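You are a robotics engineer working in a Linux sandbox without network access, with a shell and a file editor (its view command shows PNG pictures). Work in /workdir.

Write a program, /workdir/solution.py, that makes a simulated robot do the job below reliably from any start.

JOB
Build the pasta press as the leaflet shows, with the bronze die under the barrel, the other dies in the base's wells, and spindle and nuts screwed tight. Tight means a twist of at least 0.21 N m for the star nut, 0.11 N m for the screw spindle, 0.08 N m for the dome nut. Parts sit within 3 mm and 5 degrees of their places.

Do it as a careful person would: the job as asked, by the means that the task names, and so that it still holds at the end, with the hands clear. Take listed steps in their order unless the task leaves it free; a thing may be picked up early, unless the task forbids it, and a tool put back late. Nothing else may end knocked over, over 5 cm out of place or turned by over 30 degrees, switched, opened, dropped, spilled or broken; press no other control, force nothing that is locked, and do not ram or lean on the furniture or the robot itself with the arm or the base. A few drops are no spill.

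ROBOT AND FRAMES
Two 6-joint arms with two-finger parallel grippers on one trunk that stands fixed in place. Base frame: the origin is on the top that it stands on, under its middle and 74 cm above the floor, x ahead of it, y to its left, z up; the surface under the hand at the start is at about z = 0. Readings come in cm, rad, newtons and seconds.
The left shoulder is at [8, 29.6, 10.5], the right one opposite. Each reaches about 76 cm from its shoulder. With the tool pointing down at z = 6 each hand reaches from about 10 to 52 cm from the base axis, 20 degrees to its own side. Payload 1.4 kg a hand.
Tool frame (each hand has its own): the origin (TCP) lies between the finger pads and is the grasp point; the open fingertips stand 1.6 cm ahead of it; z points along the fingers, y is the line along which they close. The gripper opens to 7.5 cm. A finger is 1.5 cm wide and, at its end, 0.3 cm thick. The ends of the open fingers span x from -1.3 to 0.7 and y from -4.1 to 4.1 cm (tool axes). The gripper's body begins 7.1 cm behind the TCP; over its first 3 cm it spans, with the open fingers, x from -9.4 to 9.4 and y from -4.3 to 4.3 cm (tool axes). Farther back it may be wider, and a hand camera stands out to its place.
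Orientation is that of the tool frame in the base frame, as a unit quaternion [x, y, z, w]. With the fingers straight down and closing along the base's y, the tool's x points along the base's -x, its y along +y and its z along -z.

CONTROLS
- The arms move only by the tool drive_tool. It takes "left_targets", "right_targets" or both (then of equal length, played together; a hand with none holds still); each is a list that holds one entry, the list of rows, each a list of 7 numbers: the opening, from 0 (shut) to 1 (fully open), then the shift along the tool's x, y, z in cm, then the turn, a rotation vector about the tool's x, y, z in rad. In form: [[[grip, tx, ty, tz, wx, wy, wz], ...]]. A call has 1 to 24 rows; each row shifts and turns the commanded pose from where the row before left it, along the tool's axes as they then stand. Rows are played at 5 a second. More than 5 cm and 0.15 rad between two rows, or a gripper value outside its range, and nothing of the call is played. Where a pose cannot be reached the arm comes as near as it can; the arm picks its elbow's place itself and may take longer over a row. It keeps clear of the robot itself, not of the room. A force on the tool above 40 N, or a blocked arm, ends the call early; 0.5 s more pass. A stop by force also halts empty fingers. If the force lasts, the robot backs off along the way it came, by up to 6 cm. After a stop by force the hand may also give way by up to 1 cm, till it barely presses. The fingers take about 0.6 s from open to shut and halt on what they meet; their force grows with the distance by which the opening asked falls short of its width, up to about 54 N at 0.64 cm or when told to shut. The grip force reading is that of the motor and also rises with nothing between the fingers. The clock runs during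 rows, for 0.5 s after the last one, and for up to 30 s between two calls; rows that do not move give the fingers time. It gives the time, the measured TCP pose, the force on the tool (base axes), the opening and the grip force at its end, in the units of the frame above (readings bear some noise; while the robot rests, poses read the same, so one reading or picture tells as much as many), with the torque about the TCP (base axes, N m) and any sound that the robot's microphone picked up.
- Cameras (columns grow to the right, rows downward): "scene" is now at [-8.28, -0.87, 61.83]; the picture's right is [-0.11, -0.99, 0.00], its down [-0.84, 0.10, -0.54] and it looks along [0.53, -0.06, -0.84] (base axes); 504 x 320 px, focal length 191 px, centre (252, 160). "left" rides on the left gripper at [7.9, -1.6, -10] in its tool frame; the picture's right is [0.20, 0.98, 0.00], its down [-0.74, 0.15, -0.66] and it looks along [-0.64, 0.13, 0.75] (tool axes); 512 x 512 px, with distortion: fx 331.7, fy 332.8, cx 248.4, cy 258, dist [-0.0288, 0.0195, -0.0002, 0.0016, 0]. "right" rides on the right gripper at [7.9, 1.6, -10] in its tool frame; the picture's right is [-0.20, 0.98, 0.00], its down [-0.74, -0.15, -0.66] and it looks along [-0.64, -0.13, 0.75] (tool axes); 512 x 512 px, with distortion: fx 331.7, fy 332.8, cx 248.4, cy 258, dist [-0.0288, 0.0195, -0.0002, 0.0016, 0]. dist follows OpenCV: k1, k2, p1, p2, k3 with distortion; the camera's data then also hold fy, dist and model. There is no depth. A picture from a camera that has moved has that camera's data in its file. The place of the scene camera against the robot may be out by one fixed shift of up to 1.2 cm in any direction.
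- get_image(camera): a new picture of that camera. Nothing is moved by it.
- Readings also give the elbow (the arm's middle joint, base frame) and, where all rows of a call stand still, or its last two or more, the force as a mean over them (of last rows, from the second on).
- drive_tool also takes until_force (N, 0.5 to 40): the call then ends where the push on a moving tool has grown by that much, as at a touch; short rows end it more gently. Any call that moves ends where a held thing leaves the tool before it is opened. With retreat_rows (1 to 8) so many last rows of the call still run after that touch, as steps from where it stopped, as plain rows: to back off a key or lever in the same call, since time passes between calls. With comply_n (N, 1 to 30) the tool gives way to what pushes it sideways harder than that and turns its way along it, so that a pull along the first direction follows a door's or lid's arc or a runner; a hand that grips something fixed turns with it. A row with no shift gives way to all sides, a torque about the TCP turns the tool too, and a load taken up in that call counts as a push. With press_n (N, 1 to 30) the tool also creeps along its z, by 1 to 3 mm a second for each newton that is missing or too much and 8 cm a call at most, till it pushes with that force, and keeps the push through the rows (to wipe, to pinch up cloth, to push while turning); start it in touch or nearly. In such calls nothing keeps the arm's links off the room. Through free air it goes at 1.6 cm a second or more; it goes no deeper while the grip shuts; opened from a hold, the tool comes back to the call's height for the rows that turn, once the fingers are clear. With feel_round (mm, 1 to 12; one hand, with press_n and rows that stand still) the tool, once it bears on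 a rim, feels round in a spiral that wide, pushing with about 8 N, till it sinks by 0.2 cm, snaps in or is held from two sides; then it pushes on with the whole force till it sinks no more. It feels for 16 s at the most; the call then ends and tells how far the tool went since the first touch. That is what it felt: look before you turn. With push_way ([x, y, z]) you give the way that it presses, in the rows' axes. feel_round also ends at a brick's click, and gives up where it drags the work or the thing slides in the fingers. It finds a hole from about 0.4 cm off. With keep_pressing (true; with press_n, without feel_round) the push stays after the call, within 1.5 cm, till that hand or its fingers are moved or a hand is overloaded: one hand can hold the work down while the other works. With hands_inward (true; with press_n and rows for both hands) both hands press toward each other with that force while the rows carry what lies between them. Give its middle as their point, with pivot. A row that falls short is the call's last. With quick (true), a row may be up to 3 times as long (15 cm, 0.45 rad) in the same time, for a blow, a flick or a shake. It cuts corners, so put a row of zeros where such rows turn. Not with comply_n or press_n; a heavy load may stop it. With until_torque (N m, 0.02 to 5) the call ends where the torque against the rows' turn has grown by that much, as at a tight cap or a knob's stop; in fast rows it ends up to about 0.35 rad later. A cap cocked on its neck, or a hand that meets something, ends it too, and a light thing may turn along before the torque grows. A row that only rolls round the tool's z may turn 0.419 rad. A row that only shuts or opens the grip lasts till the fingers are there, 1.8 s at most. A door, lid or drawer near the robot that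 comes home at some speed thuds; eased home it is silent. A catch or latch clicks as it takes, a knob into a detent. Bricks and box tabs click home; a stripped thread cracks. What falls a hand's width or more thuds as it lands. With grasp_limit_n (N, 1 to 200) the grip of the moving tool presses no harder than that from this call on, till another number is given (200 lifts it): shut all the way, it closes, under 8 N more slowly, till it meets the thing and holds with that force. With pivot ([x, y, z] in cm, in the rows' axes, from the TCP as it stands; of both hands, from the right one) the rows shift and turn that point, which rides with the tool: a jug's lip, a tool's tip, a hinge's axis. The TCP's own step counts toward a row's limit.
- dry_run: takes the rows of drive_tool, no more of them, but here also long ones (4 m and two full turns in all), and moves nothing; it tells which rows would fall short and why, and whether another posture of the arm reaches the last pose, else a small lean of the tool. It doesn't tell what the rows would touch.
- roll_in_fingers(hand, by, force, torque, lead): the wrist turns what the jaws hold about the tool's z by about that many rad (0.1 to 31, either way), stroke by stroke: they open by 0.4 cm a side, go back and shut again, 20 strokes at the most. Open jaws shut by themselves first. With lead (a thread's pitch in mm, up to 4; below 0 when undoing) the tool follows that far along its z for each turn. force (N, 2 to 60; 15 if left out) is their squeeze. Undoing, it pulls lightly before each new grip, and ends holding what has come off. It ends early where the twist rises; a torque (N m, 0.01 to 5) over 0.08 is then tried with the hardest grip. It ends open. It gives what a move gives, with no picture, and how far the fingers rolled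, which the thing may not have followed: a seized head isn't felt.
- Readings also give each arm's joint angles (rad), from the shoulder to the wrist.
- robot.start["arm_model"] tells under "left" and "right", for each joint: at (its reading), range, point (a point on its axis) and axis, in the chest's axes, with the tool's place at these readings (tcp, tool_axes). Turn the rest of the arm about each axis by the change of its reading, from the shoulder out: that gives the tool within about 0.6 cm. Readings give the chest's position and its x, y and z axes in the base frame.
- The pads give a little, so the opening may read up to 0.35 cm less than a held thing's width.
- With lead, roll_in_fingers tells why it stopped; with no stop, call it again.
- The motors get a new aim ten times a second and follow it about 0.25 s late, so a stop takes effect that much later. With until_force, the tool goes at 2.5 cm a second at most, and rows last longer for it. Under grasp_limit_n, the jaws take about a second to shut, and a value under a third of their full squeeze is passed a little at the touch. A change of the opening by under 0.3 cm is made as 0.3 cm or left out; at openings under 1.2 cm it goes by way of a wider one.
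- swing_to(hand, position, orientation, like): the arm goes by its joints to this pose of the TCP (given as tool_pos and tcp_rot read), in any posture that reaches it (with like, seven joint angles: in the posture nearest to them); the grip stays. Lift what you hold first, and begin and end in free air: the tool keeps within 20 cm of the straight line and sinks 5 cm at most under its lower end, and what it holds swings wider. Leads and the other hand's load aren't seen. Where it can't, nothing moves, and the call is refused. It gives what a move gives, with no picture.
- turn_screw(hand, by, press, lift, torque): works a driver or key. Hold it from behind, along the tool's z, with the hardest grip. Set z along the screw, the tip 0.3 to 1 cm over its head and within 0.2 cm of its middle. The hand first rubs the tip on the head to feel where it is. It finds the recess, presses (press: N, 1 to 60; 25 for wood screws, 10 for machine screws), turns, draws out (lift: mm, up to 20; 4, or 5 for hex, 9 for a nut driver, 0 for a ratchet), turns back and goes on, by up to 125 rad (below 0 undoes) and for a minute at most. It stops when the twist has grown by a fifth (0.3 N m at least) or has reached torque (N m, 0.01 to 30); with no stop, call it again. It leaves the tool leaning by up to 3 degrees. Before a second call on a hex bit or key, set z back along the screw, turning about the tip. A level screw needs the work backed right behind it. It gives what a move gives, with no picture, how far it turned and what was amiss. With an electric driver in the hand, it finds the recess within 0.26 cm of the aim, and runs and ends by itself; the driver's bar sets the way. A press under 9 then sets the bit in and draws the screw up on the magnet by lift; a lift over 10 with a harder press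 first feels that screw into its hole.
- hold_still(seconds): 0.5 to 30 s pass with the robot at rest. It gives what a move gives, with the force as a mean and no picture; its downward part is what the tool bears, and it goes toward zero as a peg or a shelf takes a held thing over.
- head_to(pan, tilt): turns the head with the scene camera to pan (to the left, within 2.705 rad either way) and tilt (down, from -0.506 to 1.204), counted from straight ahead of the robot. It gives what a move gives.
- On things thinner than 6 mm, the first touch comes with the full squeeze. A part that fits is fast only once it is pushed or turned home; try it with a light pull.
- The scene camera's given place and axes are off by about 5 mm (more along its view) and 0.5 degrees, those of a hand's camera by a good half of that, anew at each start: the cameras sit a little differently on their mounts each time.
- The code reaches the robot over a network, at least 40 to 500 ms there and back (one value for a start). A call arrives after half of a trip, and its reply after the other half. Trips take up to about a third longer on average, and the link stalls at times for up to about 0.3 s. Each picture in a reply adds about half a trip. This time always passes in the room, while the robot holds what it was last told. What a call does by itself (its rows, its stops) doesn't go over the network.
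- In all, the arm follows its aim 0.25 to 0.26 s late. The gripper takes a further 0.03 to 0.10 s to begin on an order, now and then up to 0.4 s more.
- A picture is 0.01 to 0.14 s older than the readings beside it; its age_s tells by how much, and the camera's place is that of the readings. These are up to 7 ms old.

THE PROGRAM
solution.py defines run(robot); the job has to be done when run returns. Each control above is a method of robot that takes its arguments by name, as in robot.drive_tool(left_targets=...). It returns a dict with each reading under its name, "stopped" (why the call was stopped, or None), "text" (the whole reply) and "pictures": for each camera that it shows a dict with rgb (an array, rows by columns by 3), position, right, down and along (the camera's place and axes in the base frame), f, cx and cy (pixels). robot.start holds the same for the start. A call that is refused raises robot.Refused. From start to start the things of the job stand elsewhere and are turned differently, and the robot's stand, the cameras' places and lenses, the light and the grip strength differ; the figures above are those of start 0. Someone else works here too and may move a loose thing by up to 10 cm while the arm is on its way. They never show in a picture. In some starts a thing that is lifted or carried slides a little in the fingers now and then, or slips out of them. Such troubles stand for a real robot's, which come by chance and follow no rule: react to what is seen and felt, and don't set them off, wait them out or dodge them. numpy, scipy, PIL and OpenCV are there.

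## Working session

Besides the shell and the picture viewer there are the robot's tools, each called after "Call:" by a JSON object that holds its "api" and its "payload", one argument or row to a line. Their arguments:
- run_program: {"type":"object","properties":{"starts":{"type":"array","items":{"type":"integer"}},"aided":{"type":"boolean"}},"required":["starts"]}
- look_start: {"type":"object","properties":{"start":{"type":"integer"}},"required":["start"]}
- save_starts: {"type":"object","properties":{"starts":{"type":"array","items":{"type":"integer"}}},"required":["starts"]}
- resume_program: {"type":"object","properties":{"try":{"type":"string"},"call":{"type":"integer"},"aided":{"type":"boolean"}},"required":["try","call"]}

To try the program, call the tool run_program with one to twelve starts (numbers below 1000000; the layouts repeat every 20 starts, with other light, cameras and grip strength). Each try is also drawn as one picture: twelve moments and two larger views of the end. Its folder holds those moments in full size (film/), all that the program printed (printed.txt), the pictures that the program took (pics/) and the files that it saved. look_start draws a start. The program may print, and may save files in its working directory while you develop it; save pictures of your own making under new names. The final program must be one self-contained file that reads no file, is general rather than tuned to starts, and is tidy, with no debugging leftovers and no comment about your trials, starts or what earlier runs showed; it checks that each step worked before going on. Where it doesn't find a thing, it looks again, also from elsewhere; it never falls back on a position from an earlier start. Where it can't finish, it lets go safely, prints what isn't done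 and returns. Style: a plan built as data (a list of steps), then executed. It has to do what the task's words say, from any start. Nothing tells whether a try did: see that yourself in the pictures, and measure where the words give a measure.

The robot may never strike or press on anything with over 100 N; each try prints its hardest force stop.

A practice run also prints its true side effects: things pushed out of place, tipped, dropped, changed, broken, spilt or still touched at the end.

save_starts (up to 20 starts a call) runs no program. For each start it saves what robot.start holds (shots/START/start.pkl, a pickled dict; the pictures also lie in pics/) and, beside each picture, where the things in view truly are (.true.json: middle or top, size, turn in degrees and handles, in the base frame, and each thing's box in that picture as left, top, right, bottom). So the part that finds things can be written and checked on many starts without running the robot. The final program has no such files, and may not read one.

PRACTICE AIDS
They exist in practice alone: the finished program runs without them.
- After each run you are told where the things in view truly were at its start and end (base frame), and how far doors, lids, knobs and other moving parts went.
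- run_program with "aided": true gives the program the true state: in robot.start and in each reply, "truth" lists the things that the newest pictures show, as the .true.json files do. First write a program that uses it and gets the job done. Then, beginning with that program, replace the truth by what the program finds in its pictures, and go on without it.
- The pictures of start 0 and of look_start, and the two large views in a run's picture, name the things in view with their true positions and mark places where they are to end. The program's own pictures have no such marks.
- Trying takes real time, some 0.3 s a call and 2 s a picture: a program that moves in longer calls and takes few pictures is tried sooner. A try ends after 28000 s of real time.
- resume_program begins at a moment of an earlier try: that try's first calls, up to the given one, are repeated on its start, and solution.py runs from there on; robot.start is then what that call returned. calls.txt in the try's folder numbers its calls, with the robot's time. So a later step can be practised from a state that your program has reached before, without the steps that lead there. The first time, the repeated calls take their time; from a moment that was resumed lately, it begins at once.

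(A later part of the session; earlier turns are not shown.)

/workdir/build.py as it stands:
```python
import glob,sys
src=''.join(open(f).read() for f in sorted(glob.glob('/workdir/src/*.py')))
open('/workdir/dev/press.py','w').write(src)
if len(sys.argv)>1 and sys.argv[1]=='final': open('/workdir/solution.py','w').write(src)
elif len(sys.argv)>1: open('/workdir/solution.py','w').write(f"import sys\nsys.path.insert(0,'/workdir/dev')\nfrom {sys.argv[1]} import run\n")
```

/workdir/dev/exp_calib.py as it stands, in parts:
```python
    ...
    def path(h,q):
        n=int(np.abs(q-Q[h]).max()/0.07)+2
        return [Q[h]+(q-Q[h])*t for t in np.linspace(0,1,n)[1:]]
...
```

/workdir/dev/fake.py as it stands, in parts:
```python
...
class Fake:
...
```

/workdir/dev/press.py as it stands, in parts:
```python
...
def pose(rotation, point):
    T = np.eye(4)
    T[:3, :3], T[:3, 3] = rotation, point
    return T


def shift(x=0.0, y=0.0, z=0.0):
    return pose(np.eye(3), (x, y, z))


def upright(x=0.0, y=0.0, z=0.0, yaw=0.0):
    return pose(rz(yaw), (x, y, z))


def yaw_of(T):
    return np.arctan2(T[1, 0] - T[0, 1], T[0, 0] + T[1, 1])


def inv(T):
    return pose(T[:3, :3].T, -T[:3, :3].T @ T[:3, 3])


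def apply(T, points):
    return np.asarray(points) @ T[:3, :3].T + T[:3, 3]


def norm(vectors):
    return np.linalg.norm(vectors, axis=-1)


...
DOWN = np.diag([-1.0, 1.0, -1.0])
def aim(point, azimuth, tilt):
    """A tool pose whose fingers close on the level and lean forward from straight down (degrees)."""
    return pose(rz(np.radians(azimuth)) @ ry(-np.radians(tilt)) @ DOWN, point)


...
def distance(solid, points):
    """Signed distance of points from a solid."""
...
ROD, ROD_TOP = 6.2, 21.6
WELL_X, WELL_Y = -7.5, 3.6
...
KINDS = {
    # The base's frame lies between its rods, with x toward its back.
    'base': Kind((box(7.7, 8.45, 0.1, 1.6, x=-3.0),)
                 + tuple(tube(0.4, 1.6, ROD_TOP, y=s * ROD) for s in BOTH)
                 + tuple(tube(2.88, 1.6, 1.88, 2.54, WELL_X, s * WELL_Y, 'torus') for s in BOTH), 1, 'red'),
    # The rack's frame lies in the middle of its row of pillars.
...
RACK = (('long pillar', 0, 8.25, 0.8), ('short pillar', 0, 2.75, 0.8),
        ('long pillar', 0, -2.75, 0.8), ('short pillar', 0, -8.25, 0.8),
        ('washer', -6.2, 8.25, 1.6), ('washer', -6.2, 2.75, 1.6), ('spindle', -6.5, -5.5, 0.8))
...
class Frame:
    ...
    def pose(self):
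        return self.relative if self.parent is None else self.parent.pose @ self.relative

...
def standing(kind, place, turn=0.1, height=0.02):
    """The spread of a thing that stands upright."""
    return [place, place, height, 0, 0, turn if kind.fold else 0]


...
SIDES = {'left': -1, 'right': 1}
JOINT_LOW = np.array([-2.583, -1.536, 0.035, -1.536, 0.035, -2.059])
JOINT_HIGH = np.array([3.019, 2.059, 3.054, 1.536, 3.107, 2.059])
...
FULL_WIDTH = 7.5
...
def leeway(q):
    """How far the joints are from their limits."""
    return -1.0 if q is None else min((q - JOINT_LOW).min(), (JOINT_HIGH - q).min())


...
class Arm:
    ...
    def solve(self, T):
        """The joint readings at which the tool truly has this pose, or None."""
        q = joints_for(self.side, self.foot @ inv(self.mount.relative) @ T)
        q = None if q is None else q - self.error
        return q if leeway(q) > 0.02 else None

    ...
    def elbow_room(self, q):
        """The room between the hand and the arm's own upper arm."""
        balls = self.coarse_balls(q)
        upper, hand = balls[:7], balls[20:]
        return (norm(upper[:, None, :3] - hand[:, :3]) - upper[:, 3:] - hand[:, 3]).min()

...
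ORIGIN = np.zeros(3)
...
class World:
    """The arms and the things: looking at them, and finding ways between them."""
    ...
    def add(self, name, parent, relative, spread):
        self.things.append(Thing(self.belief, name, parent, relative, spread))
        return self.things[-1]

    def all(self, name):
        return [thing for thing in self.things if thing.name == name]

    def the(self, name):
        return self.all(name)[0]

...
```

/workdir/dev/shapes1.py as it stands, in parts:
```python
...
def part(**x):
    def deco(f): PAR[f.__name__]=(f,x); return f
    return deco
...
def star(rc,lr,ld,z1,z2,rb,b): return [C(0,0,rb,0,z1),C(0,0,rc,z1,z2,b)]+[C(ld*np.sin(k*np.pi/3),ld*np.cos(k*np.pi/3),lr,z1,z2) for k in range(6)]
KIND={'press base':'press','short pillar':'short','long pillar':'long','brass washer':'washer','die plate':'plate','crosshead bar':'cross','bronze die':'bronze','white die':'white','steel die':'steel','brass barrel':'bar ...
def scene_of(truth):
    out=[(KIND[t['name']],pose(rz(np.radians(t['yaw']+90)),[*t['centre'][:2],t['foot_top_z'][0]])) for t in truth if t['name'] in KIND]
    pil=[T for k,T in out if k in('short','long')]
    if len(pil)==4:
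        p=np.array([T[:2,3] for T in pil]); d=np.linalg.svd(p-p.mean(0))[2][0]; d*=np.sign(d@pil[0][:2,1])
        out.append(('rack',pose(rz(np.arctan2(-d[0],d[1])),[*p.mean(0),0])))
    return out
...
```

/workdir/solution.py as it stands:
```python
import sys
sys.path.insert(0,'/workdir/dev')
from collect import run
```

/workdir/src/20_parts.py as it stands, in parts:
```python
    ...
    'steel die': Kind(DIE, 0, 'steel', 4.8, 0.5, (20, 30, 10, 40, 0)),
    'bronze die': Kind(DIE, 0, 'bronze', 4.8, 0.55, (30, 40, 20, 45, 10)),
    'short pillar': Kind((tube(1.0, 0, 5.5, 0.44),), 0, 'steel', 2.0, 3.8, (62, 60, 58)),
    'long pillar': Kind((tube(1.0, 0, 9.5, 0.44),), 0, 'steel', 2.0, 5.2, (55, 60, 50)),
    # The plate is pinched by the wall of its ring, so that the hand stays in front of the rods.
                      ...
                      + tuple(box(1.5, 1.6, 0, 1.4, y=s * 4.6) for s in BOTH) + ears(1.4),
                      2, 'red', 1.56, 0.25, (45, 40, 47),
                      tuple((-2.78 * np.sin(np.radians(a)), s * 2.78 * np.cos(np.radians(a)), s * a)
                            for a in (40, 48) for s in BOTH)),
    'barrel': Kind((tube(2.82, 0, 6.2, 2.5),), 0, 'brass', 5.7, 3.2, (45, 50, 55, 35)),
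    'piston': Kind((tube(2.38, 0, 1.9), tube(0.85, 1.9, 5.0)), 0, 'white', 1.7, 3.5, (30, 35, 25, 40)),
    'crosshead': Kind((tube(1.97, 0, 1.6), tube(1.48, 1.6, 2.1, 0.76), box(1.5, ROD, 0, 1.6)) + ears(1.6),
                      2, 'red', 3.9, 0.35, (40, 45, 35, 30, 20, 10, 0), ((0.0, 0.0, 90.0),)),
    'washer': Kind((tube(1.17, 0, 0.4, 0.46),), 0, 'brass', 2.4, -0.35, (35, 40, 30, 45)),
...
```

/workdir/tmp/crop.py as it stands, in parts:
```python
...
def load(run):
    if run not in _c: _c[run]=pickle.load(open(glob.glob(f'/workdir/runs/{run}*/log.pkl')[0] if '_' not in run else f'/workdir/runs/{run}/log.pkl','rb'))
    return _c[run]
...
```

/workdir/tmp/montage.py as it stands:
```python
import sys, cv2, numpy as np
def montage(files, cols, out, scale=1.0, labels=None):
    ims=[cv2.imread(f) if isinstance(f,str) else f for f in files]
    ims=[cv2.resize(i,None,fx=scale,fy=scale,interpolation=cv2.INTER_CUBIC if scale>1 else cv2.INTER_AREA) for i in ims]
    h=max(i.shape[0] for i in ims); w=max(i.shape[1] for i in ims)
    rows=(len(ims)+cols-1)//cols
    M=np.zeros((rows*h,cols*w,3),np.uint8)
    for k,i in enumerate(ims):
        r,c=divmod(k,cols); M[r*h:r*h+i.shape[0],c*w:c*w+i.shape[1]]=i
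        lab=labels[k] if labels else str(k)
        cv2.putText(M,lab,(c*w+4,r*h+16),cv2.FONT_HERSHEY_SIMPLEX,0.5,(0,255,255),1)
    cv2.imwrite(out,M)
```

Call:
{"api": "run_program", "payload": {
  "starts": [100],
  "aided": true
}}

```text
start 100: the program ran to its end; ended at 87 s after 33 calls; force stops 0; side effects: none; picture: runs/012_start100/film.png
truly, at the start (base frame, cm): press base middle [33.1, -17.1, 10.8], turned -59.0 degrees; short pillar middle [38.2, 12.0, 3.6], turned -48.0 degrees; long pillar middle [34.5, 16.1, 5.6], turned -48.0 degrees; brass washer middle [29.9, 11.9, 1.8], turned -48.0 degrees; short pillar middle [45.5, 3.8, 3.6], turned -48.0 degrees; long pillar middle [41.8, 7.9, 5.6], turned -48.0 degrees; brass washer middle [33.6, 7.8, 1.8], turned -48.0 degrees; die plate middle [46.2, -34.2, 0.7], turned -50.0 degrees; crosshead bar middle [15.5, -5.6, 1.1], turned -63.0 degrees; bronze die middle [50.2, -22.6, 0.7], turned -54.0 degrees; white die middle [55.1, -27.1, 0.7], turned -45.0 degrees; steel die middle [15.0, 25.2, 0.7], turned -28.0 degrees; brass barrel middle [60.3, -33.7, 3.1], turned -41.0 degrees; nylon piston middle [43.0, -43.8, 2.5], turned -56.0 degrees; hand wheel middle [67.8, -43.2, 1.2], turned -41.0 degrees; star nut middle [21.6, 7.8, 1.0], turned -68.0 degrees
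truly, at the end (base frame, cm): press base middle [33.1, -17.1, 10.8], turned -59.0 degrees; short pillar middle [38.2, 12.0, 3.6], turned -48.0 degrees; long pillar middle [34.5, 16.1, 5.6], turned -48.0 degrees; brass washer middle [29.9, 11.9, 1.8], turned -48.0 degrees; short pillar middle [45.5, 3.8, 3.6], turned -48.0 degrees; long pillar middle [41.8, 7.9, 5.6], turned -48.0 degrees; brass washer middle [33.6, 7.8, 1.8], turned -48.0 degrees; die plate middle [46.2, -34.2, 0.7], turned -50.0 degrees; crosshead bar middle [15.5, -5.6, 1.1], turned -63.0 degrees; bronze die middle [50.2, -22.6, 0.7], turned -54.0 degrees; white die middle [55.1, -27.1, 0.7], turned -45.0 degrees; steel die middle [15.0, 25.2, 0.7], turned -28.0 degrees; brass barrel middle [60.3, -33.7, 3.1], turned -41.0 degrees; nylon piston middle [43.0, -43.8, 2.5], turned -56.0 degrees; hand wheel middle [67.8, -43.2, 1.2], turned -41.0 degrees; star nut middle [21.6, 7.8, 1.0], turned -68.0 degrees
left (4, 38) [ 0.17 -0.4   2.12  1.44  1.32  1.7 ] [23. 14. 26.]
left (6, 18) [ 0.78 -0.13  1.77  1.13  1.49  1.71] [20. -1. 29.]
left (-16, 16) [1.21 0.5  1.15 1.45 1.37 1.77] [ 10. -15.  26.]
left (-15, 36) [ 1.32 -0.19  1.96  1.35  1.32  0.65] [-0. 14. 25.]
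right (0, -36) [-0.59 -0.03  1.92  0.63  1.14  1.42] [ 39. -36.  28.]
right (2, -14) [-0.01  0.17  1.44  1.37  1.48 -1.78] [ 40. -42.  27.]
right (-16, -16) [-0.01 -0.01  1.83  1.41  1.77 -1.59] [ 30. -43.  25.]
right (-15, -36) [-0.76  0.2   1.64  0.99  1.39  1.39] [ 41. -45.  24.]
real time 67 calls 33 began 09:40:00
```

```bash
cd /workdir && cat > tmp/show.py <<'E'
import sys,glob; sys.path.insert(0,'/workdir/tmp')
from montage import *
def show(run,ids=None,cols=4,scale=.8,out='/workdir/tmp/m0.png'):
    fs=sorted(glob.glob(f'/workdir/runs/{run}*/pics/*.png')); fs=[f for f in fs if '/000_' not in f]
    if ids is not None: fs=[f for f in fs if int(f.split('/')[-1].split('_')[0]) in ids]
    ims=[cv2.imread(f) if 'scene' in f else cv2.imread(f)[::-1,::-1].copy() for f in fs]
    montage(ims,cols,out,scale,[f.split('/')[-1][:-4] for f in fs])
if __name__=='__main__':
    a=sys.argv; show(a[1],eval(a[2]) if len(a)>2 else None,int(a[3]) if len(a)>3 else 4,float(a[4]) if len(a)>4 else .8)
E
python3 tmp/show.py 012
```

```text
(no output)
```

View /workdir/tmp/m0.png

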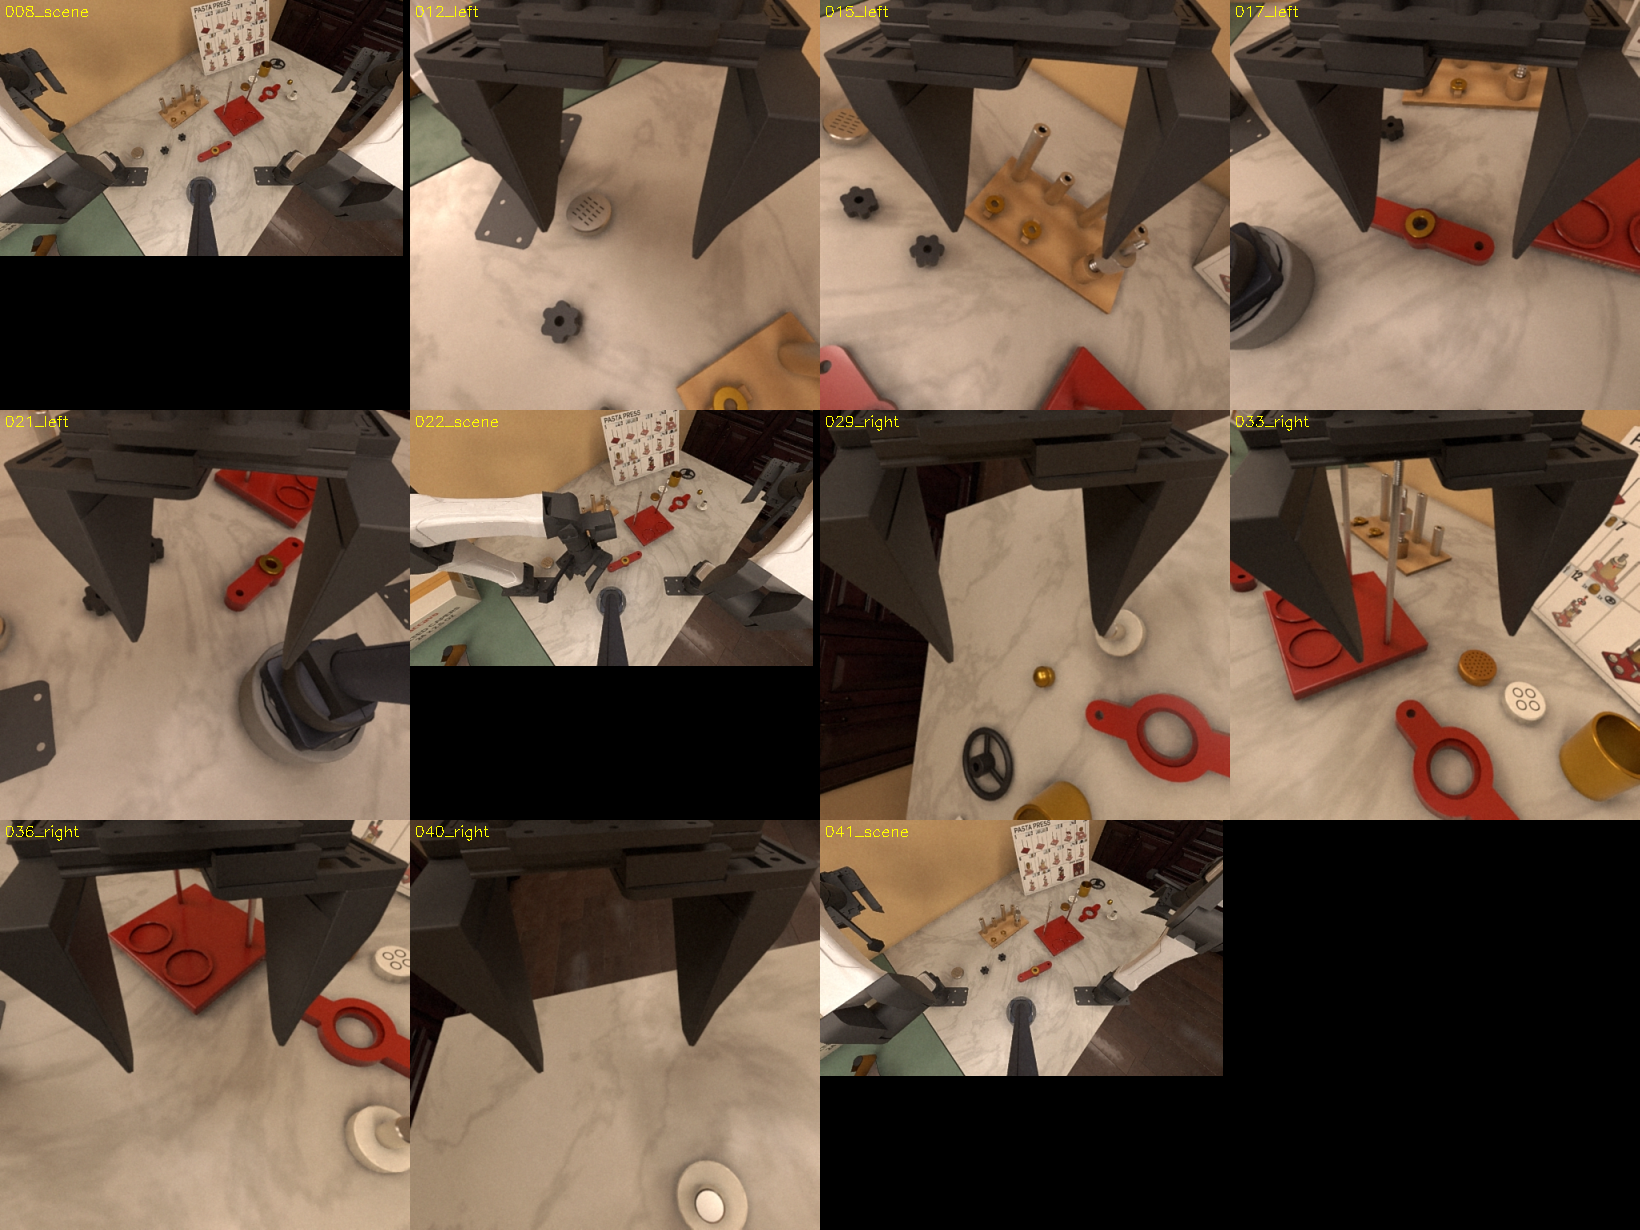

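```bash
cd /workdir && cat > src/70_planner.py <<'E'


# ---------------------------------------------------------------- choosing grasps

# hold is the tool's pose in the thing's frame; turn is the thing's turn at the place where it goes.
Grasp = namedtuple('Grasp', 'cost arm hold turn')
PAD = shift(z=0.9)  # the middle of what the fingers hold, in the tool's frame
TURNS = np.radians(np.arange(0, 360, 10))


def hold_for(kind, tilt, grip):
    height = kind.tips + 0.65 * np.cos(np.radians(tilt)) + 0.68 * np.sin(np.radians(tilt))
    return aim((*grip[:2], height), grip[2], tilt) @ inv(PAD)


def lift_for(kind):
    """How far above its grasp a hand is clear of a thing."""
    return max(5.0, kind.height - kind.tips + 1.5)


def opening(kind, room):
    return min(FULL_WIDTH, kind.width + 2 * room)


class Planner:
    """Finds the arm and the grasp by which a thing gets from where it is to a place."""

    def __init__(self, world):
        self.world = world

    def strain(self, arm, tool, heights, width, obstacles, limit=np.inf):
        """How awkward a tool pose is at these heights above it; infinite if it cannot be had."""
        readings = [arm.solve(shift(z=height) @ tool) for height in heights]
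        least = min(leeway(q) for q in readings)
        if least < 0.06:
            return np.inf
        cost = np.exp(-least / 0.1) + 0.25 * (readings[0][4] - np.pi / 2) ** 2 + 0.05 * readings[0][5] ** 2
        crowding = 0.0
        for q in readings:
            if cost + crowding >= limit:
                return np.inf
            gaps = self.world.gaps(arm, q, width, obstacles)
            if gaps.min() < 0.03 or arm.elbow_room(q) < 0.5:
                return np.inf
            crowding = max(crowding, 2 * np.exp(-gaps[1:] / 0.4).sum())
        return cost + crowding

    def best_turn(self, arm, place, hold, turns, heights, width, obstacles):
        """The least strain of a hold over some turns of a place about its own axis, and that turn."""
        best = (np.inf, 0.0)
        for turn in turns:
            tool = place @ upright(yaw=turn) @ hold
            best = min(best, (self.strain(arm, tool, heights, width, obstacles, best[0]), turn))
        return best

    def swing(self, arm, place, hold, heights, width, obstacles):
        """The widest range of turns through which a hold can screw a thing: its start and its size."""
        free = [self.strain(arm, place @ upright(yaw=turn) @ hold, heights, width, obstacles, 2.0) < 2.0
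                for turn in TURNS]
        runs = [(np.roll(free, -k - 1)[::-1].tolist() + [False]).index(False) for k in range(len(TURNS))]
        return TURNS[np.argmax(runs)], (max(runs) - 1) * TURNS[1]

    def direct(self, thing, source, place, heights, screwed=False):
        """The best grasp that takes a thing at source and lowers it to place from these heights, or None."""
        kind, obstacles = thing.kind, self.world.obstacles([thing])
        turns = TURNS[::len(TURNS) // kind.fold] if kind.fold else TURNS
        best = Grasp(np.inf, None, None, None)
        for rank, tilt in enumerate(kind.tilts):
            for arm in self.world.arms:
                for grip in kind.grips:
                    hold, cost = hold_for(kind, tilt, grip), 0.12 * rank
                    if cost < best.cost:
                        strain, taken = self.best_turn(arm, source, hold, turns, (0, lift_for(kind)),
                                                       opening(kind, 0.8), obstacles)
                        cost += strain
                    if cost >= best.cost:
                        continue
                    if screwed:
                        put, size = self.swing(arm, place, hold, heights, opening(kind, 0.4), obstacles)
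                        cost += 1.5 / size if size > 0.6 else np.inf
                    else:
                        strain, put = self.best_turn(arm, place, hold, turns if kind.fold == 2 else TURNS, heights,
                                                     opening(kind, 0.4), obstacles)
                        cost += strain
                    if cost < best.cost:
                        best = Grasp(cost, arm, upright(yaw=taken) @ hold, put - taken)
        return best if best.arm else None

    def free_spots(self, thing):
        """Places on the table, in front of and beside the press, with room round them; the best first."""
        base, obstacles = self.world.the('base').pose, self.world.obstacles([thing])
        spots = apply(base, [(x, y, 0) for x in range(-24, 5, 4) for y in range(-30, 31, 4)])
        room = np.min([distance(s, apply(to_local, spots + [0, 0, 0.5])) for to_local, solids, _, _ in obstacles
                       for s in solids], 0) - thing.kind.radius
        worth = np.minimum(room, 7) - 0.3 * norm(spots - [24, 0, 0])
        return [spots[k] for k in np.argsort(-worth) if room[k] > 1.5]

    def staged(self, thing, place, heights, screwed):
        """A grasp that puts a thing down where another one can take it on to place; that spot; the cost of both."""
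        best = (None, None, np.inf)
        for spot in self.free_spots(thing)[:14]:
            for yaw in TURNS[:18:3] if thing.kind.fold == 2 else [0.0]:
                stage = upright(*spot, yaw)
                second = self.direct(thing, stage, place, heights, screwed)
                first = second and second.cost < best[2] and self.direct(thing, thing.pose, stage, (0, 5))
                if first and first.cost + second.cost < best[2]:
                    best = (first, stage, first.cost + second.cost)
            if best[2] < 3:
                break
        return best
E
cat > src/25_plan.py <<'E'


# ---------------------------------------------------------------- the leaflet

@dataclass(frozen=True)
class Step:
    part: str
    onto: str           # the thing in whose frame the seat is given
    seat: tuple
    entry: float        # how far above its seat the part meets what guides it
    short: float = 0.0  # how far above its seat it is let go
    pitch: float = 0.0  # of its thread
    tight: float = 0.0  # the twist that it is to have, N m

    @property
    def heights(self):
        """Heights above the seat at which the hand has to be free."""
        return np.linspace(self.short, self.entry + 1, 2 + int(self.entry / 3))


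PLAN = [
    Step('white die', 'base', (WELL_X, WELL_Y, 1.6), 0.3),
    Step('steel die', 'base', (WELL_X, -WELL_Y, 1.6), 0.3),
    Step('short pillar', 'base', (0, -ROD, 1.6), 20.0),
    Step('short pillar', 'base', (0, ROD, 1.6), 20.0),
    Step('die plate', 'base', (0, 0, 7.1), 14.5),
    Step('bronze die', 'die plate', (0, 0, 0.85), 0.55),
    Step('barrel', 'bronze die', (0, 0, 0.55), 0.8),
    Step('piston', 'barrel', (0, 0, 0.8), 5.4, short=0.4),
    Step('long pillar', 'base', (0, -ROD, 8.5), 13.1),
    Step('long pillar', 'base', (0, ROD, 8.5), 13.1),
    Step('crosshead', 'base', (0, 0, 18.0), 3.6),
    Step('washer', 'base', (0, -ROD, 19.6), 2.0, short=0.6),
    Step('washer', 'base', (0, ROD, 19.6), 2.0, short=0.6),
    Step('star nut', 'base', (0, -ROD, 20.0), 1.6, pitch=0.3, tight=0.21),
    Step('star nut', 'base', (0, ROD, 20.0), 1.6, pitch=0.3, tight=0.21),
    Step('spindle', 'crosshead', (0, 0, -3.45), 5.55, pitch=0.4, tight=0.11),
    Step('wheel', 'spindle', (0, 0, 8.4), 3.5),
    Step('dome nut', 'spindle', (0, 0, 10.8), 1.1, pitch=0.3, tight=0.08),
]
E
sed -i 's/JOINT_LOW = np.array(\[-2.583, -1.536, 0.035,/JOINT_LOW = np.array([-2.583, -1.536, 0.4,/' src/50_arm.py
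cat > dev/truth.py <<'E'
from press import *
import json,glob,pickle,os
NAME={'press base':'base','brass washer':'washer','crosshead bar':'crosshead','brass barrel':'barrel','nylon piston':'piston','hand wheel':'wheel','screw spindle':'spindle'}
def tpose(t):
    T=upright(*t['centre'][:2],t['foot_top_z'][0],np.radians(t['yaw']+90))
    return T@shift(x=3) if t['name']=='press base' else T
def layout(n):
    """all that is known of layout n: list of (name, pose)"""
    f=f'/workdir/dev/layouts/{n%20}.pkl'
    return [(NAME.get(t['name'],t['name']),tpose(t)) for t in pickle.load(open(f,'rb'))]
def rebuild():
    os.makedirs('/workdir/dev/layouts',exist_ok=True)
    for n in range(20):
        got=[]
        def take(ts):
            for t in ts:
                if not any(g['name']==t['name'] and norm(np.subtract(g['centre'],t['centre']))<1.5 for g in got): got.append(t)
        for f in glob.glob(f'/workdir/shots/{n}/pics/*.true.json'): take(json.load(open(f))['things'])
        for f in glob.glob('/workdir/runs/0*/log.pkl'):
            r=f.split('/')[-2]
            if int(r.split('start')[1])%20==n and int(r[:3]) in SURVEYS:
                for l in pickle.load(open(f,'rb')): take(l[2].get('truth',[]))
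        pickle.dump(got,open(f'/workdir/dev/layouts/{n}.pkl','wb')); print(n,len(got),end='; ')
SURVEYS=(5,8,11,12)
def rack_of(L):
    pil=[T for k,T in L if 'pillar' in k]; p=np.array([T[:2,3] for T in pil]); d=np.linalg.svd(p-p.mean(0))[2][0]; d*=np.sign(d@pil[0][:2,1])
    return upright(*p.mean(0),0,np.arctan2(-d[0],d[1]))
def furnish(w,n,noise=0.0,place=0.5):
    L=layout(n); rng=np.random.default_rng(n)
    def off(T): return shift(*rng.normal(0,noise,2))@T
    for k,T in L:
        if 'pillar' not in k and k not in('washer','spindle'): w.add(k,None,off(T),standing(KINDS[k],place,0.05))
    rack=w.add('rack',None,off(rack_of(L)),standing(KINDS['rack'],place,0.03))
    for k,*p in RACK: w.add(k,rack,shift(*p),standing(KINDS[k],0.05))
    w.add('leaflet',None,w.the('base').pose@upright(12.5,-21,0,-0.1),np.zeros(6))
if __name__=='__main__': rebuild()
E
python3 build.py; cd dev && python3 truth.py; cd ..; cat > tmp/plan.py <<'E'
import sys,pickle,time; sys.path.insert(0,'dev')
from fake import *
from truth import *
np.set_printoptions(precision=2,suppress=True,linewidth=150)
for s in eval(sys.argv[1]):
    r=Fake(s); w=World(r); furnish(w,s); P=Planner(w); out=[]; t0=time.time()
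    for st in PLAN:
        c=[t for t in w.all(st.part) if not t.mounted]
        if not c: out.append(st.part+':?'); continue
        onto=w.the(st.onto); place=onto.pose@shift(*st.seat)
        gs=[(P.direct(t,t.pose,place,st.heights,st.pitch>0),t) for t in c]; g,t=min(gs,key=lambda x:x[0].cost if x[0] else 99)
        def d(g): return f"{g.arm.name[0]}{np.degrees(np.arccos(-g.hold[2,2])):.0f}/{g.cost:.1f}"
        txt=d(g) if g else 'NONE'
        if not g or g.cost>3:
            f,stage,cost=P.staged(t,place,st.heights,st.pitch>0)
            txt+=f"({d(f)}>{d(P.direct(t,stage,place,st.heights,st.pitch>0))})" if f else '(NONE)'
        out.append(st.part.split()[0][:6]+':'+txt); t.put(onto,shift(*st.seat),np.zeros(6)); t.mounted=True
    print(s,f'{time.time()-t0:.0f}s',' '.join(out),flush=True)
E
python3 tmp/plan.py "[1,0,8]"
```

```text
0 18; 1 21; 2 17; 3 18; 4 18; 5 16; 6 19; 7 17; 8 17; 9 18; 10 16; 11 16; 12 16; 13 18; 14 16; 15 16; 16 16; 17 16; 18 16; 19 16; 1 44s white:l20/1.6 steel:l20/1.6 short:l62/0.3 short:NONE(NONE) die:l45/0.1 bronze:NONE(NONE) barrel:l55/0.9 piston:r35/1.7 long:l55/0.4 long:l55/0.5 crossh:r45/1.0 washer:l35/2.4 washer:l35/2.4 star:NONE(l20/0.6>l35/1.0) star nut:? spindl:NONE(l50/0.0>r50/1.5) wheel:r47/0.2 dome:r20/1.1
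0 73s white:NONE(NONE) steel:r40/2.2 short:r62/0.3 short:NONE(NONE) die:r45/0.2 bronze:NONE(NONE) barrel:NONE(NONE) piston:r30/1.2 long:r55/0.3 long:l55/0.2 crossh:l45/0.5 washer:r35/2.4 washer:r35/2.4 star:r40/0.9 star:r40/0.9 spindl:r50/1.0 wheel:NONE(NONE) dome nut:?
8 47s white:l20/1.6 steel:l20/1.7 short:l62/0.4 short:NONE(NONE) die:NONE(r45/0.4>l45/0.1) bronze:NONE(NONE) barrel:l55/0.8 piston:l30/1.2 long:l55/0.4 long:l55/0.6 crossh:NONE(NONE) washer:l35/2.4 washer:l35/2.5 star:l35/1.1 star nut:? spindl:l50/1.0 wheel:l47/0.3 dome nut:?
```

```bash
cd /workdir && cat > tmp/why.py <<'E'
import sys,pickle,time; sys.path.insert(0,'dev')
from fake import *
from truth import *
def why(w,t,place,heights,room,tilts=None):
    kind=t.kind; obs=w.obstacles([t]); names=['table','stand']+[x.name for x in w.things if x is not t]
    for arm in w.arms:
      for tilt in tilts or kind.tilts:
        for grip in kind.grips:
          hold=hold_for(kind,tilt,grip); out=[]
          for turn in (TURNS[::36//kind.fold] if kind.fold else TURNS[::2]):
            T=place@upright(yaw=turn)@hold; az=np.degrees(yaw_of(T@pose(DOWN,ORIGIN)))
            qs=[arm.solve(shift(z=h)@T) for h in heights]
            if min(leeway(q) for q in qs)<.06: continue
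            g=np.min([w.gaps(arm,q,opening(kind,room),obs) for q in qs],0); k=np.argmin(g[1:])+1 if g[0]>.03 else 0
            out.append(f'{az:.0f}:{names[k][:6]}{g[k]:.1f}'+('E' if min(arm.elbow_room(q) for q in qs)<.5 else ''))
          if out: print(arm.name,tilt,' '.join(out))
if __name__=='__main__':
    s,k=int(sys.argv[1]),int(sys.argv[2])
    w=World(Fake(s)); furnish(w,s); P=Planner(w)
    for i,st in enumerate(PLAN[:k+1]):
        c=[t for t in w.all(st.part) if not t.mounted]
        if not c: continue
        onto=w.the(st.onto); place=onto.pose@shift(*st.seat); t=c[0]
        if i==k: print(st,t.pose[:3,3]); print('take'); why(w,t,t.pose,(0,lift_for(t.kind)),.8,eval(sys.argv[3]) if len(sys.argv)>3 else None); print('put'); why(w,t,place,st.heights,.4)
        t.put(onto,shift(*st.seat),np.zeros(6)); t.mounted=True
E
python3 tmp/why.py 1 3 "(62,45,20)"; python3 tmp/why.py 8 10;  python3 tmp/why.py 1 5; python3 tmp/why.py 1 15;  python3 -c "
import sys; sys.path.insert(0,'dev')
from truth import *
print([(k,T[:2,3].round(1).tolist()) for k,T in layout(1)])"
```

```text
Step(part='short pillar', onto='base', seat=(0, 6.2, 1.6), entry=20.0, short=0.0, pitch=0.0, tight=0.0) [45.16682089 26.08322185  0.8       ]
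take
left 62 13:spindl-1.5 33:base-2.4 53:base-2.5 73:leafle-3.1 -67:long p-0.4 -47:spindl-1.6 -27:spindl-1.5 -7:spindl-1.6
left 45 13:spindl-0.4 33:base-2.3 53:spindl0.8 73:leafle-0.4 -87:long p-1.3 -67:long p-0.4 -47:spindl-0.6 -27:long p-0.4 -7:spindl-0.3
left 20 13:long p0.8 33:base-0.1 53:long p0.5 73:long p1.3 -87:long p1.5 -67:spindl0.9 -47:long p0.8 -27:long p-0.2 -7:long p0.3
right 62 33:base-3.4 53:base-1.2 73:base-4.2
put
left 62 3:base0.9 23:base0.9 -77:base0.9 -57:base0.9 -37:base0.9 -17:base0.9
left 60 3:base0.6 23:base0.6 -77:base0.6 -57:base0.6 -37:base0.6 -17:base0.6
left 58 3:base0.2 23:base0.2 -77:base0.2 -57:base0.2 -37:base0.2 -17:base0.2
right 62 23:base0.9 43:steel 0.6 63:steel -1.1 83:base-2.7 103:base-2.2
right 60 23:base0.6 43:base0.6 63:steel -0.6 83:base-2.4
right 58 23:base0.2 43:base0.2 63:steel -0.1 83:base-2.5
Step(part='crosshead', onto='base', seat=(0, 0, 18.0), entry=3.6, short=0.0, pitch=0.0, tight=0.0) [14.9 24.5  0. ]
take
left 35 -93:stand-1.3E
left 30 -93:stand-1.3E
left 20 -93:stand-1.1E
left 10 87:stand-1.4E -93:stand-0.4E
left 0 87:stand-1.4E -93:stand0.4E
right 40 87:stand-0.7
right 45 87:stand-0.2
right 35 87:stand-1.2
right 30 87:stand-1.4
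put
right 45 83:base1.7
Step(part='bronze die', onto='die plate', seat=(0, 0, 0.85), entry=0.55, short=0.0, pitch=0.0, tight=0.0) [34.  -4.5  0. ]
take
left 30 -20:die pl0.5 0:die pl1.1 20:die pl1.2 40:base0.5 -140:die pl-0.7 -120:base-0.4 -100:base-1.8 -80:die pl-1.5 -60:base0.1 -40:die pl-0.8
left 40 -20:die pl0.5 0:die pl1.4 20:base1.3 -120:base-1.4 -100:base-4.6 -80:base-2.8 -60:die pl-0.8 -40:die pl-0.8
left 20 -20:die pl0.6 0:die pl1.0 20:die pl0.7 40:base-0.3 -140:die pl0.4 -120:die pl0.0 -100:die pl-1.4 -80:die pl-0.7 -60:base1.7 -40:die pl0.1
left 45 -20:die pl0.5 0:die pl1.6 20:base1.8 -120:base-1.1 -100:base-3.3 -80:base-2.7 -60:steel -1.6 -40:die pl-0.8
left 10 -20:die pl0.6 0:die pl1.0 20:die pl0.3 40:die pl-0.7 60:base-0.6 -160:die pl0.6 -140:die pl1.7 -120:base1.0 -100:base-1.6 -80:base1.3 -60:base2.9 -40:die pl1.4
right 30 -20:base-2.8 0:base-0.8 20:die pl1.2 40:base0.5 60:base2.2 80:barrel1.9 100:barrel-1.2 120:barrel-0.5 140:leafle0.1 -60:base-3.8 -40:base-4.1
right 40 -20:base-0.8 0:base1.1 20:base1.3 40:base2.3 60:base3.4 80:barrel1.6 100:barrel-1.9 120:barrel-1.0 -40:base-1.4
right 20 -20:base-0.4 0:base0.1 20:die pl0.7 40:base-0.3 60:base0.4 80:base1.4 100:barrel1.1 120:base0.1 140:base0.2 -60:base-0.4 -40:base-0.5
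right 45 -20:die pl0.5 0:die pl1.6 20:base1.8 40:base2.8 60:base3.4 80:barrel1.5 100:barrel-1.7 120:leafle-1.5 -40:steel -1.5
right 10 -20:die pl0.6 0:die pl1.0 20:die pl0.3 40:die pl-0.7 60:base-0.6 80:base-0.3 100:base-0.3 120:base-0.7 140:die pl-0.4 -60:die pl1.5 -40:die pl1.4
put
left 30 3:die pl-0.1 23:base-0.4 43:base-0.4 -117:base-0.6 -97:base-1.2 -77:die pl-0.1 -57:base-0.6 -37:base-0.4 -17:base-0.4
left 40 3:die pl-0.1 23:base-0.5 43:base-0.6 -117:base-0.7 -97:base-2.2 -77:base-2.2 -57:base-0.7 -37:base-0.6 -17:base-0.5
left 20 3:die pl-0.1 23:base-0.3 43:base-0.6 63:base-0.7 -137:base-0.6 -117:base-0.7 -97:base-1.1 -77:base-0.4 -57:base-0.7 -37:base-0.6 -17:base-0.3
left 45 3:die pl-0.1 23:base-0.4 43:base-0.5 -117:base-0.7 -97:base-2.8 -77:base-2.8 -57:base-0.7 -37:base-0.5 -17:base-0.4
left 10 3:die pl-0.1 23:base-0.4 43:base-0.6 63:base-0.7 -137:base-0.6 -117:base-0.7 -97:base-1.6 -77:base-1.3 -57:base-0.7 -37:base-0.6 -17:base-0.4
right 30 3:die pl-0.1 23:base-0.4 43:base-0.4 63:base-0.6 83:die pl-0.1 103:base-1.2
right 40 3:die pl-0.1 23:base-0.5 43:base-0.6 63:base-0.7 83:base-2.2 103:base-2.2 123:base-0.7
right 20 23:base-0.3 43:base-0.6 63:base-0.7 83:base-0.4
right 45 3:die pl-0.1 23:base-0.4 43:base-0.5 63:base-0.7 83:base-2.8 103:base-2.8 123:base-0.7 -17:base-0.4
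Step(part='spindle', onto='crosshead', seat=(0, 0, -3.45), entry=5.55, short=0.0, pitch=0.4, tight=0.11) [38.21693417 27.31268296  0.8       ]
take
left 50 13:crossh2.7 33:base0.6 53:base-1.6 -67:rack2.7 -47:rack2.7 -27:rack2.7 -7:rack2.7
left 55 13:rack2.7 33:base-0.1 53:base-2.4 -67:rack2.7 -47:rack2.7 -27:rack2.7 -7:rack2.7
left 45 13:rack2.7 33:base1.7 53:base-0.8 73:barrel-2.1 -67:rack2.7 -47:rack2.7 -27:rack2.7 -7:rack2.7
left 60 13:rack2.7 33:base-0.5 53:washer-2.6 -67:rack2.6 -47:rack2.7 -27:rack2.7 -7:rack2.7
right 60 53:crossh-2.4 73:crossh-3.9
put
left 50 3:crossh0.4 -77:crossh0.4 -57:crossh0.4 -37:crossh0.4 -17:crossh0.4
left 55 3:crossh0.4 -77:crossh0.4 -57:crossh0.4 -37:crossh0.4 -17:crossh0.4
left 45 3:crossh0.4 -77:crossh0.4 -57:crossh0.4 -37:crossh0.4 -17:crossh0.4
left 60 3:crossh0.4 23:crossh0.4 -77:crossh0.4 -57:crossh0.4 -37:crossh0.4 -17:crossh0.4
right 50 23:crossh0.4 43:crossh0.4 63:crossh0.4 83:crossh0.4
right 55 23:crossh0.4 43:star n0.3 63:crossh0.4 83:crossh0.4
right 45 43:crossh0.4 63:crossh0.4
right 60 3:crossh0.4 23:crossh0.4 43:star n0.2 63:star n0.2 83:crossh0.4 103:crossh0.4
[('base', [34.0, 10.3]), ('short pillar', [42.7, 36.8]), ('long pillar', [41.5, 42.2]), ('washer', [35.5, 40.8]), ('short pillar', [45.2, 26.1]), ('long pillar', [43.9, 31.4]), ('washer', [36.7, 35.4]), ('die plate', [17.4, -11.3]), ('crosshead', [13.4, 16.6]), ('bronze die', [34.0, -4.5]), ('white die', [34.0, -12.7]), ('barrel', [36.3, -20.2]), ('piston', [27.4, -25.3]), ('wheel', [33.0, -35.9]), ('star nut', [18.8, 32.4]), ('spindle', [38.2, 27.4]), ('steel die', [31.0, 51.2]), ('crosshead', [14.3, 10.7]), ('crosshead', [14.7, 7.4]), ('dome nut', [24.6, -35.4]), ('leaflet', [54.2, -11.9])]
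```

```bash
cd /workdir && python3 - <<'E'
p='/workdir/dev/truth.py'; s=open(p).read()
s=s.replace("if not any(g['name']==t['name'] and norm(np.subtract(g['centre'],t['centre']))<1.5 for g in got): got.append(t)",
"same=[g for g in got if g['name']==t['name']]\n                if len(same)<(2 if t['name'] in('short pillar','long pillar','brass washer','star nut') else 1) and not any(norm(np.subtract(g['centre'],t['centre']))<1.5 for g in same): got.append(t)")
open(p,'w').write(s)
p='/workdir/src/20_parts.py'; s=open(p).read()
s=s.replace("'bronze', 4.8, 0.55, (30, 40, 20, 45, 10))","'bronze', 4.8, 0.6, (30, 40, 20, 45, 10, 0))")
s=s.replace("2.0, 3.8, (62, 60, 58))","2.0, 3.8, (62, 60, 58, 35, 20, 5))")
s=s.replace("2.0, 5.2, (55, 60, 50))","2.0, 5.2, (55, 60, 50, 40, 30))")
s=s.replace("(40, 45, 35, 30, 20, 10, 0), ((0.0, 0.0, 90.0),))","(42, 47, 35, 20, 10, 0),\n                      ((0.0, 0.0, 90.0), (0.0, 0.0, 78.0), (0.0, 0.0, 102.0), (0.0, -4.0, 90.0), (0.0, 4.0, 90.0)))")
s=s.replace("(45, 40, 47),","(45, 40, 47, 30, 15, 0),").replace("(45, 50, 55, 35))","(45, 50, 55, 35, 20))")
open(p,'w').write(s)
p='/workdir/src/25_plan.py'; s=open(p).read()
s=s.replace("(0, 0, 0.85), 0.55)","(0, 0, 0.85), 0.55, short=0.2)")
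open(p,'w').write(s)
p='/workdir/src/70_planner.py'; s=open(p).read()
s=s.replace("hold, cost = hold_for(kind, tilt, grip), 0.12 * rank","hold, cost = hold_for(kind, tilt, grip), 0.12 * rank + 0.6 * abs(grip[1]) * (kind.width > 3)")
open(p,'w').write(s)
E
python3 build.py; cd dev; python3 truth.py; cd ..; python3 tmp/plan.py "[1,8]"
```

```text
0 18; 1 19; 2 17; 3 18; 4 18; 5 16; 6 19; 7 17; 8 17; 9 18; 10 16; 11 16; 12 16; 13 18; 14 16; 15 16; 16 16; 17 16; 18 16; 19 16; 1 37s white:l20/1.6 steel:l20/1.6 short:l62/0.3 short:NONE(l35/0.6>l62/0.4) die:l45/0.0 bronze:l20/3.1(r30/0.0>l20/3.0) barrel:l55/0.9 piston:r35/1.7 long:l55/0.4 long:l55/0.5 crossh:r42/0.1 washer:l35/2.4 washer:l35/2.4 star:NONE(l20/0.6>l35/1.0) star nut:? spindl:l50/0.9 wheel:r47/0.3 dome:NONE(r45/0.3>l45/1.1)
8 44s white:l20/1.6 steel:l20/1.7 short:l62/0.4 short:NONE(l35/0.7>l62/0.6) die:NONE(r45/0.4>l45/0.1) bronze:l30/3.9(r40/0.3>l20/3.0) barrel:l55/0.8 piston:l30/1.2 long:l55/0.4 long:l55/0.6 crossh:r47/0.6 washer:l35/2.4 washer:l35/2.5 star:l35/1.1 star nut:? spindl:l50/1.0 wheel:l47/0.3 dome nut:?
```

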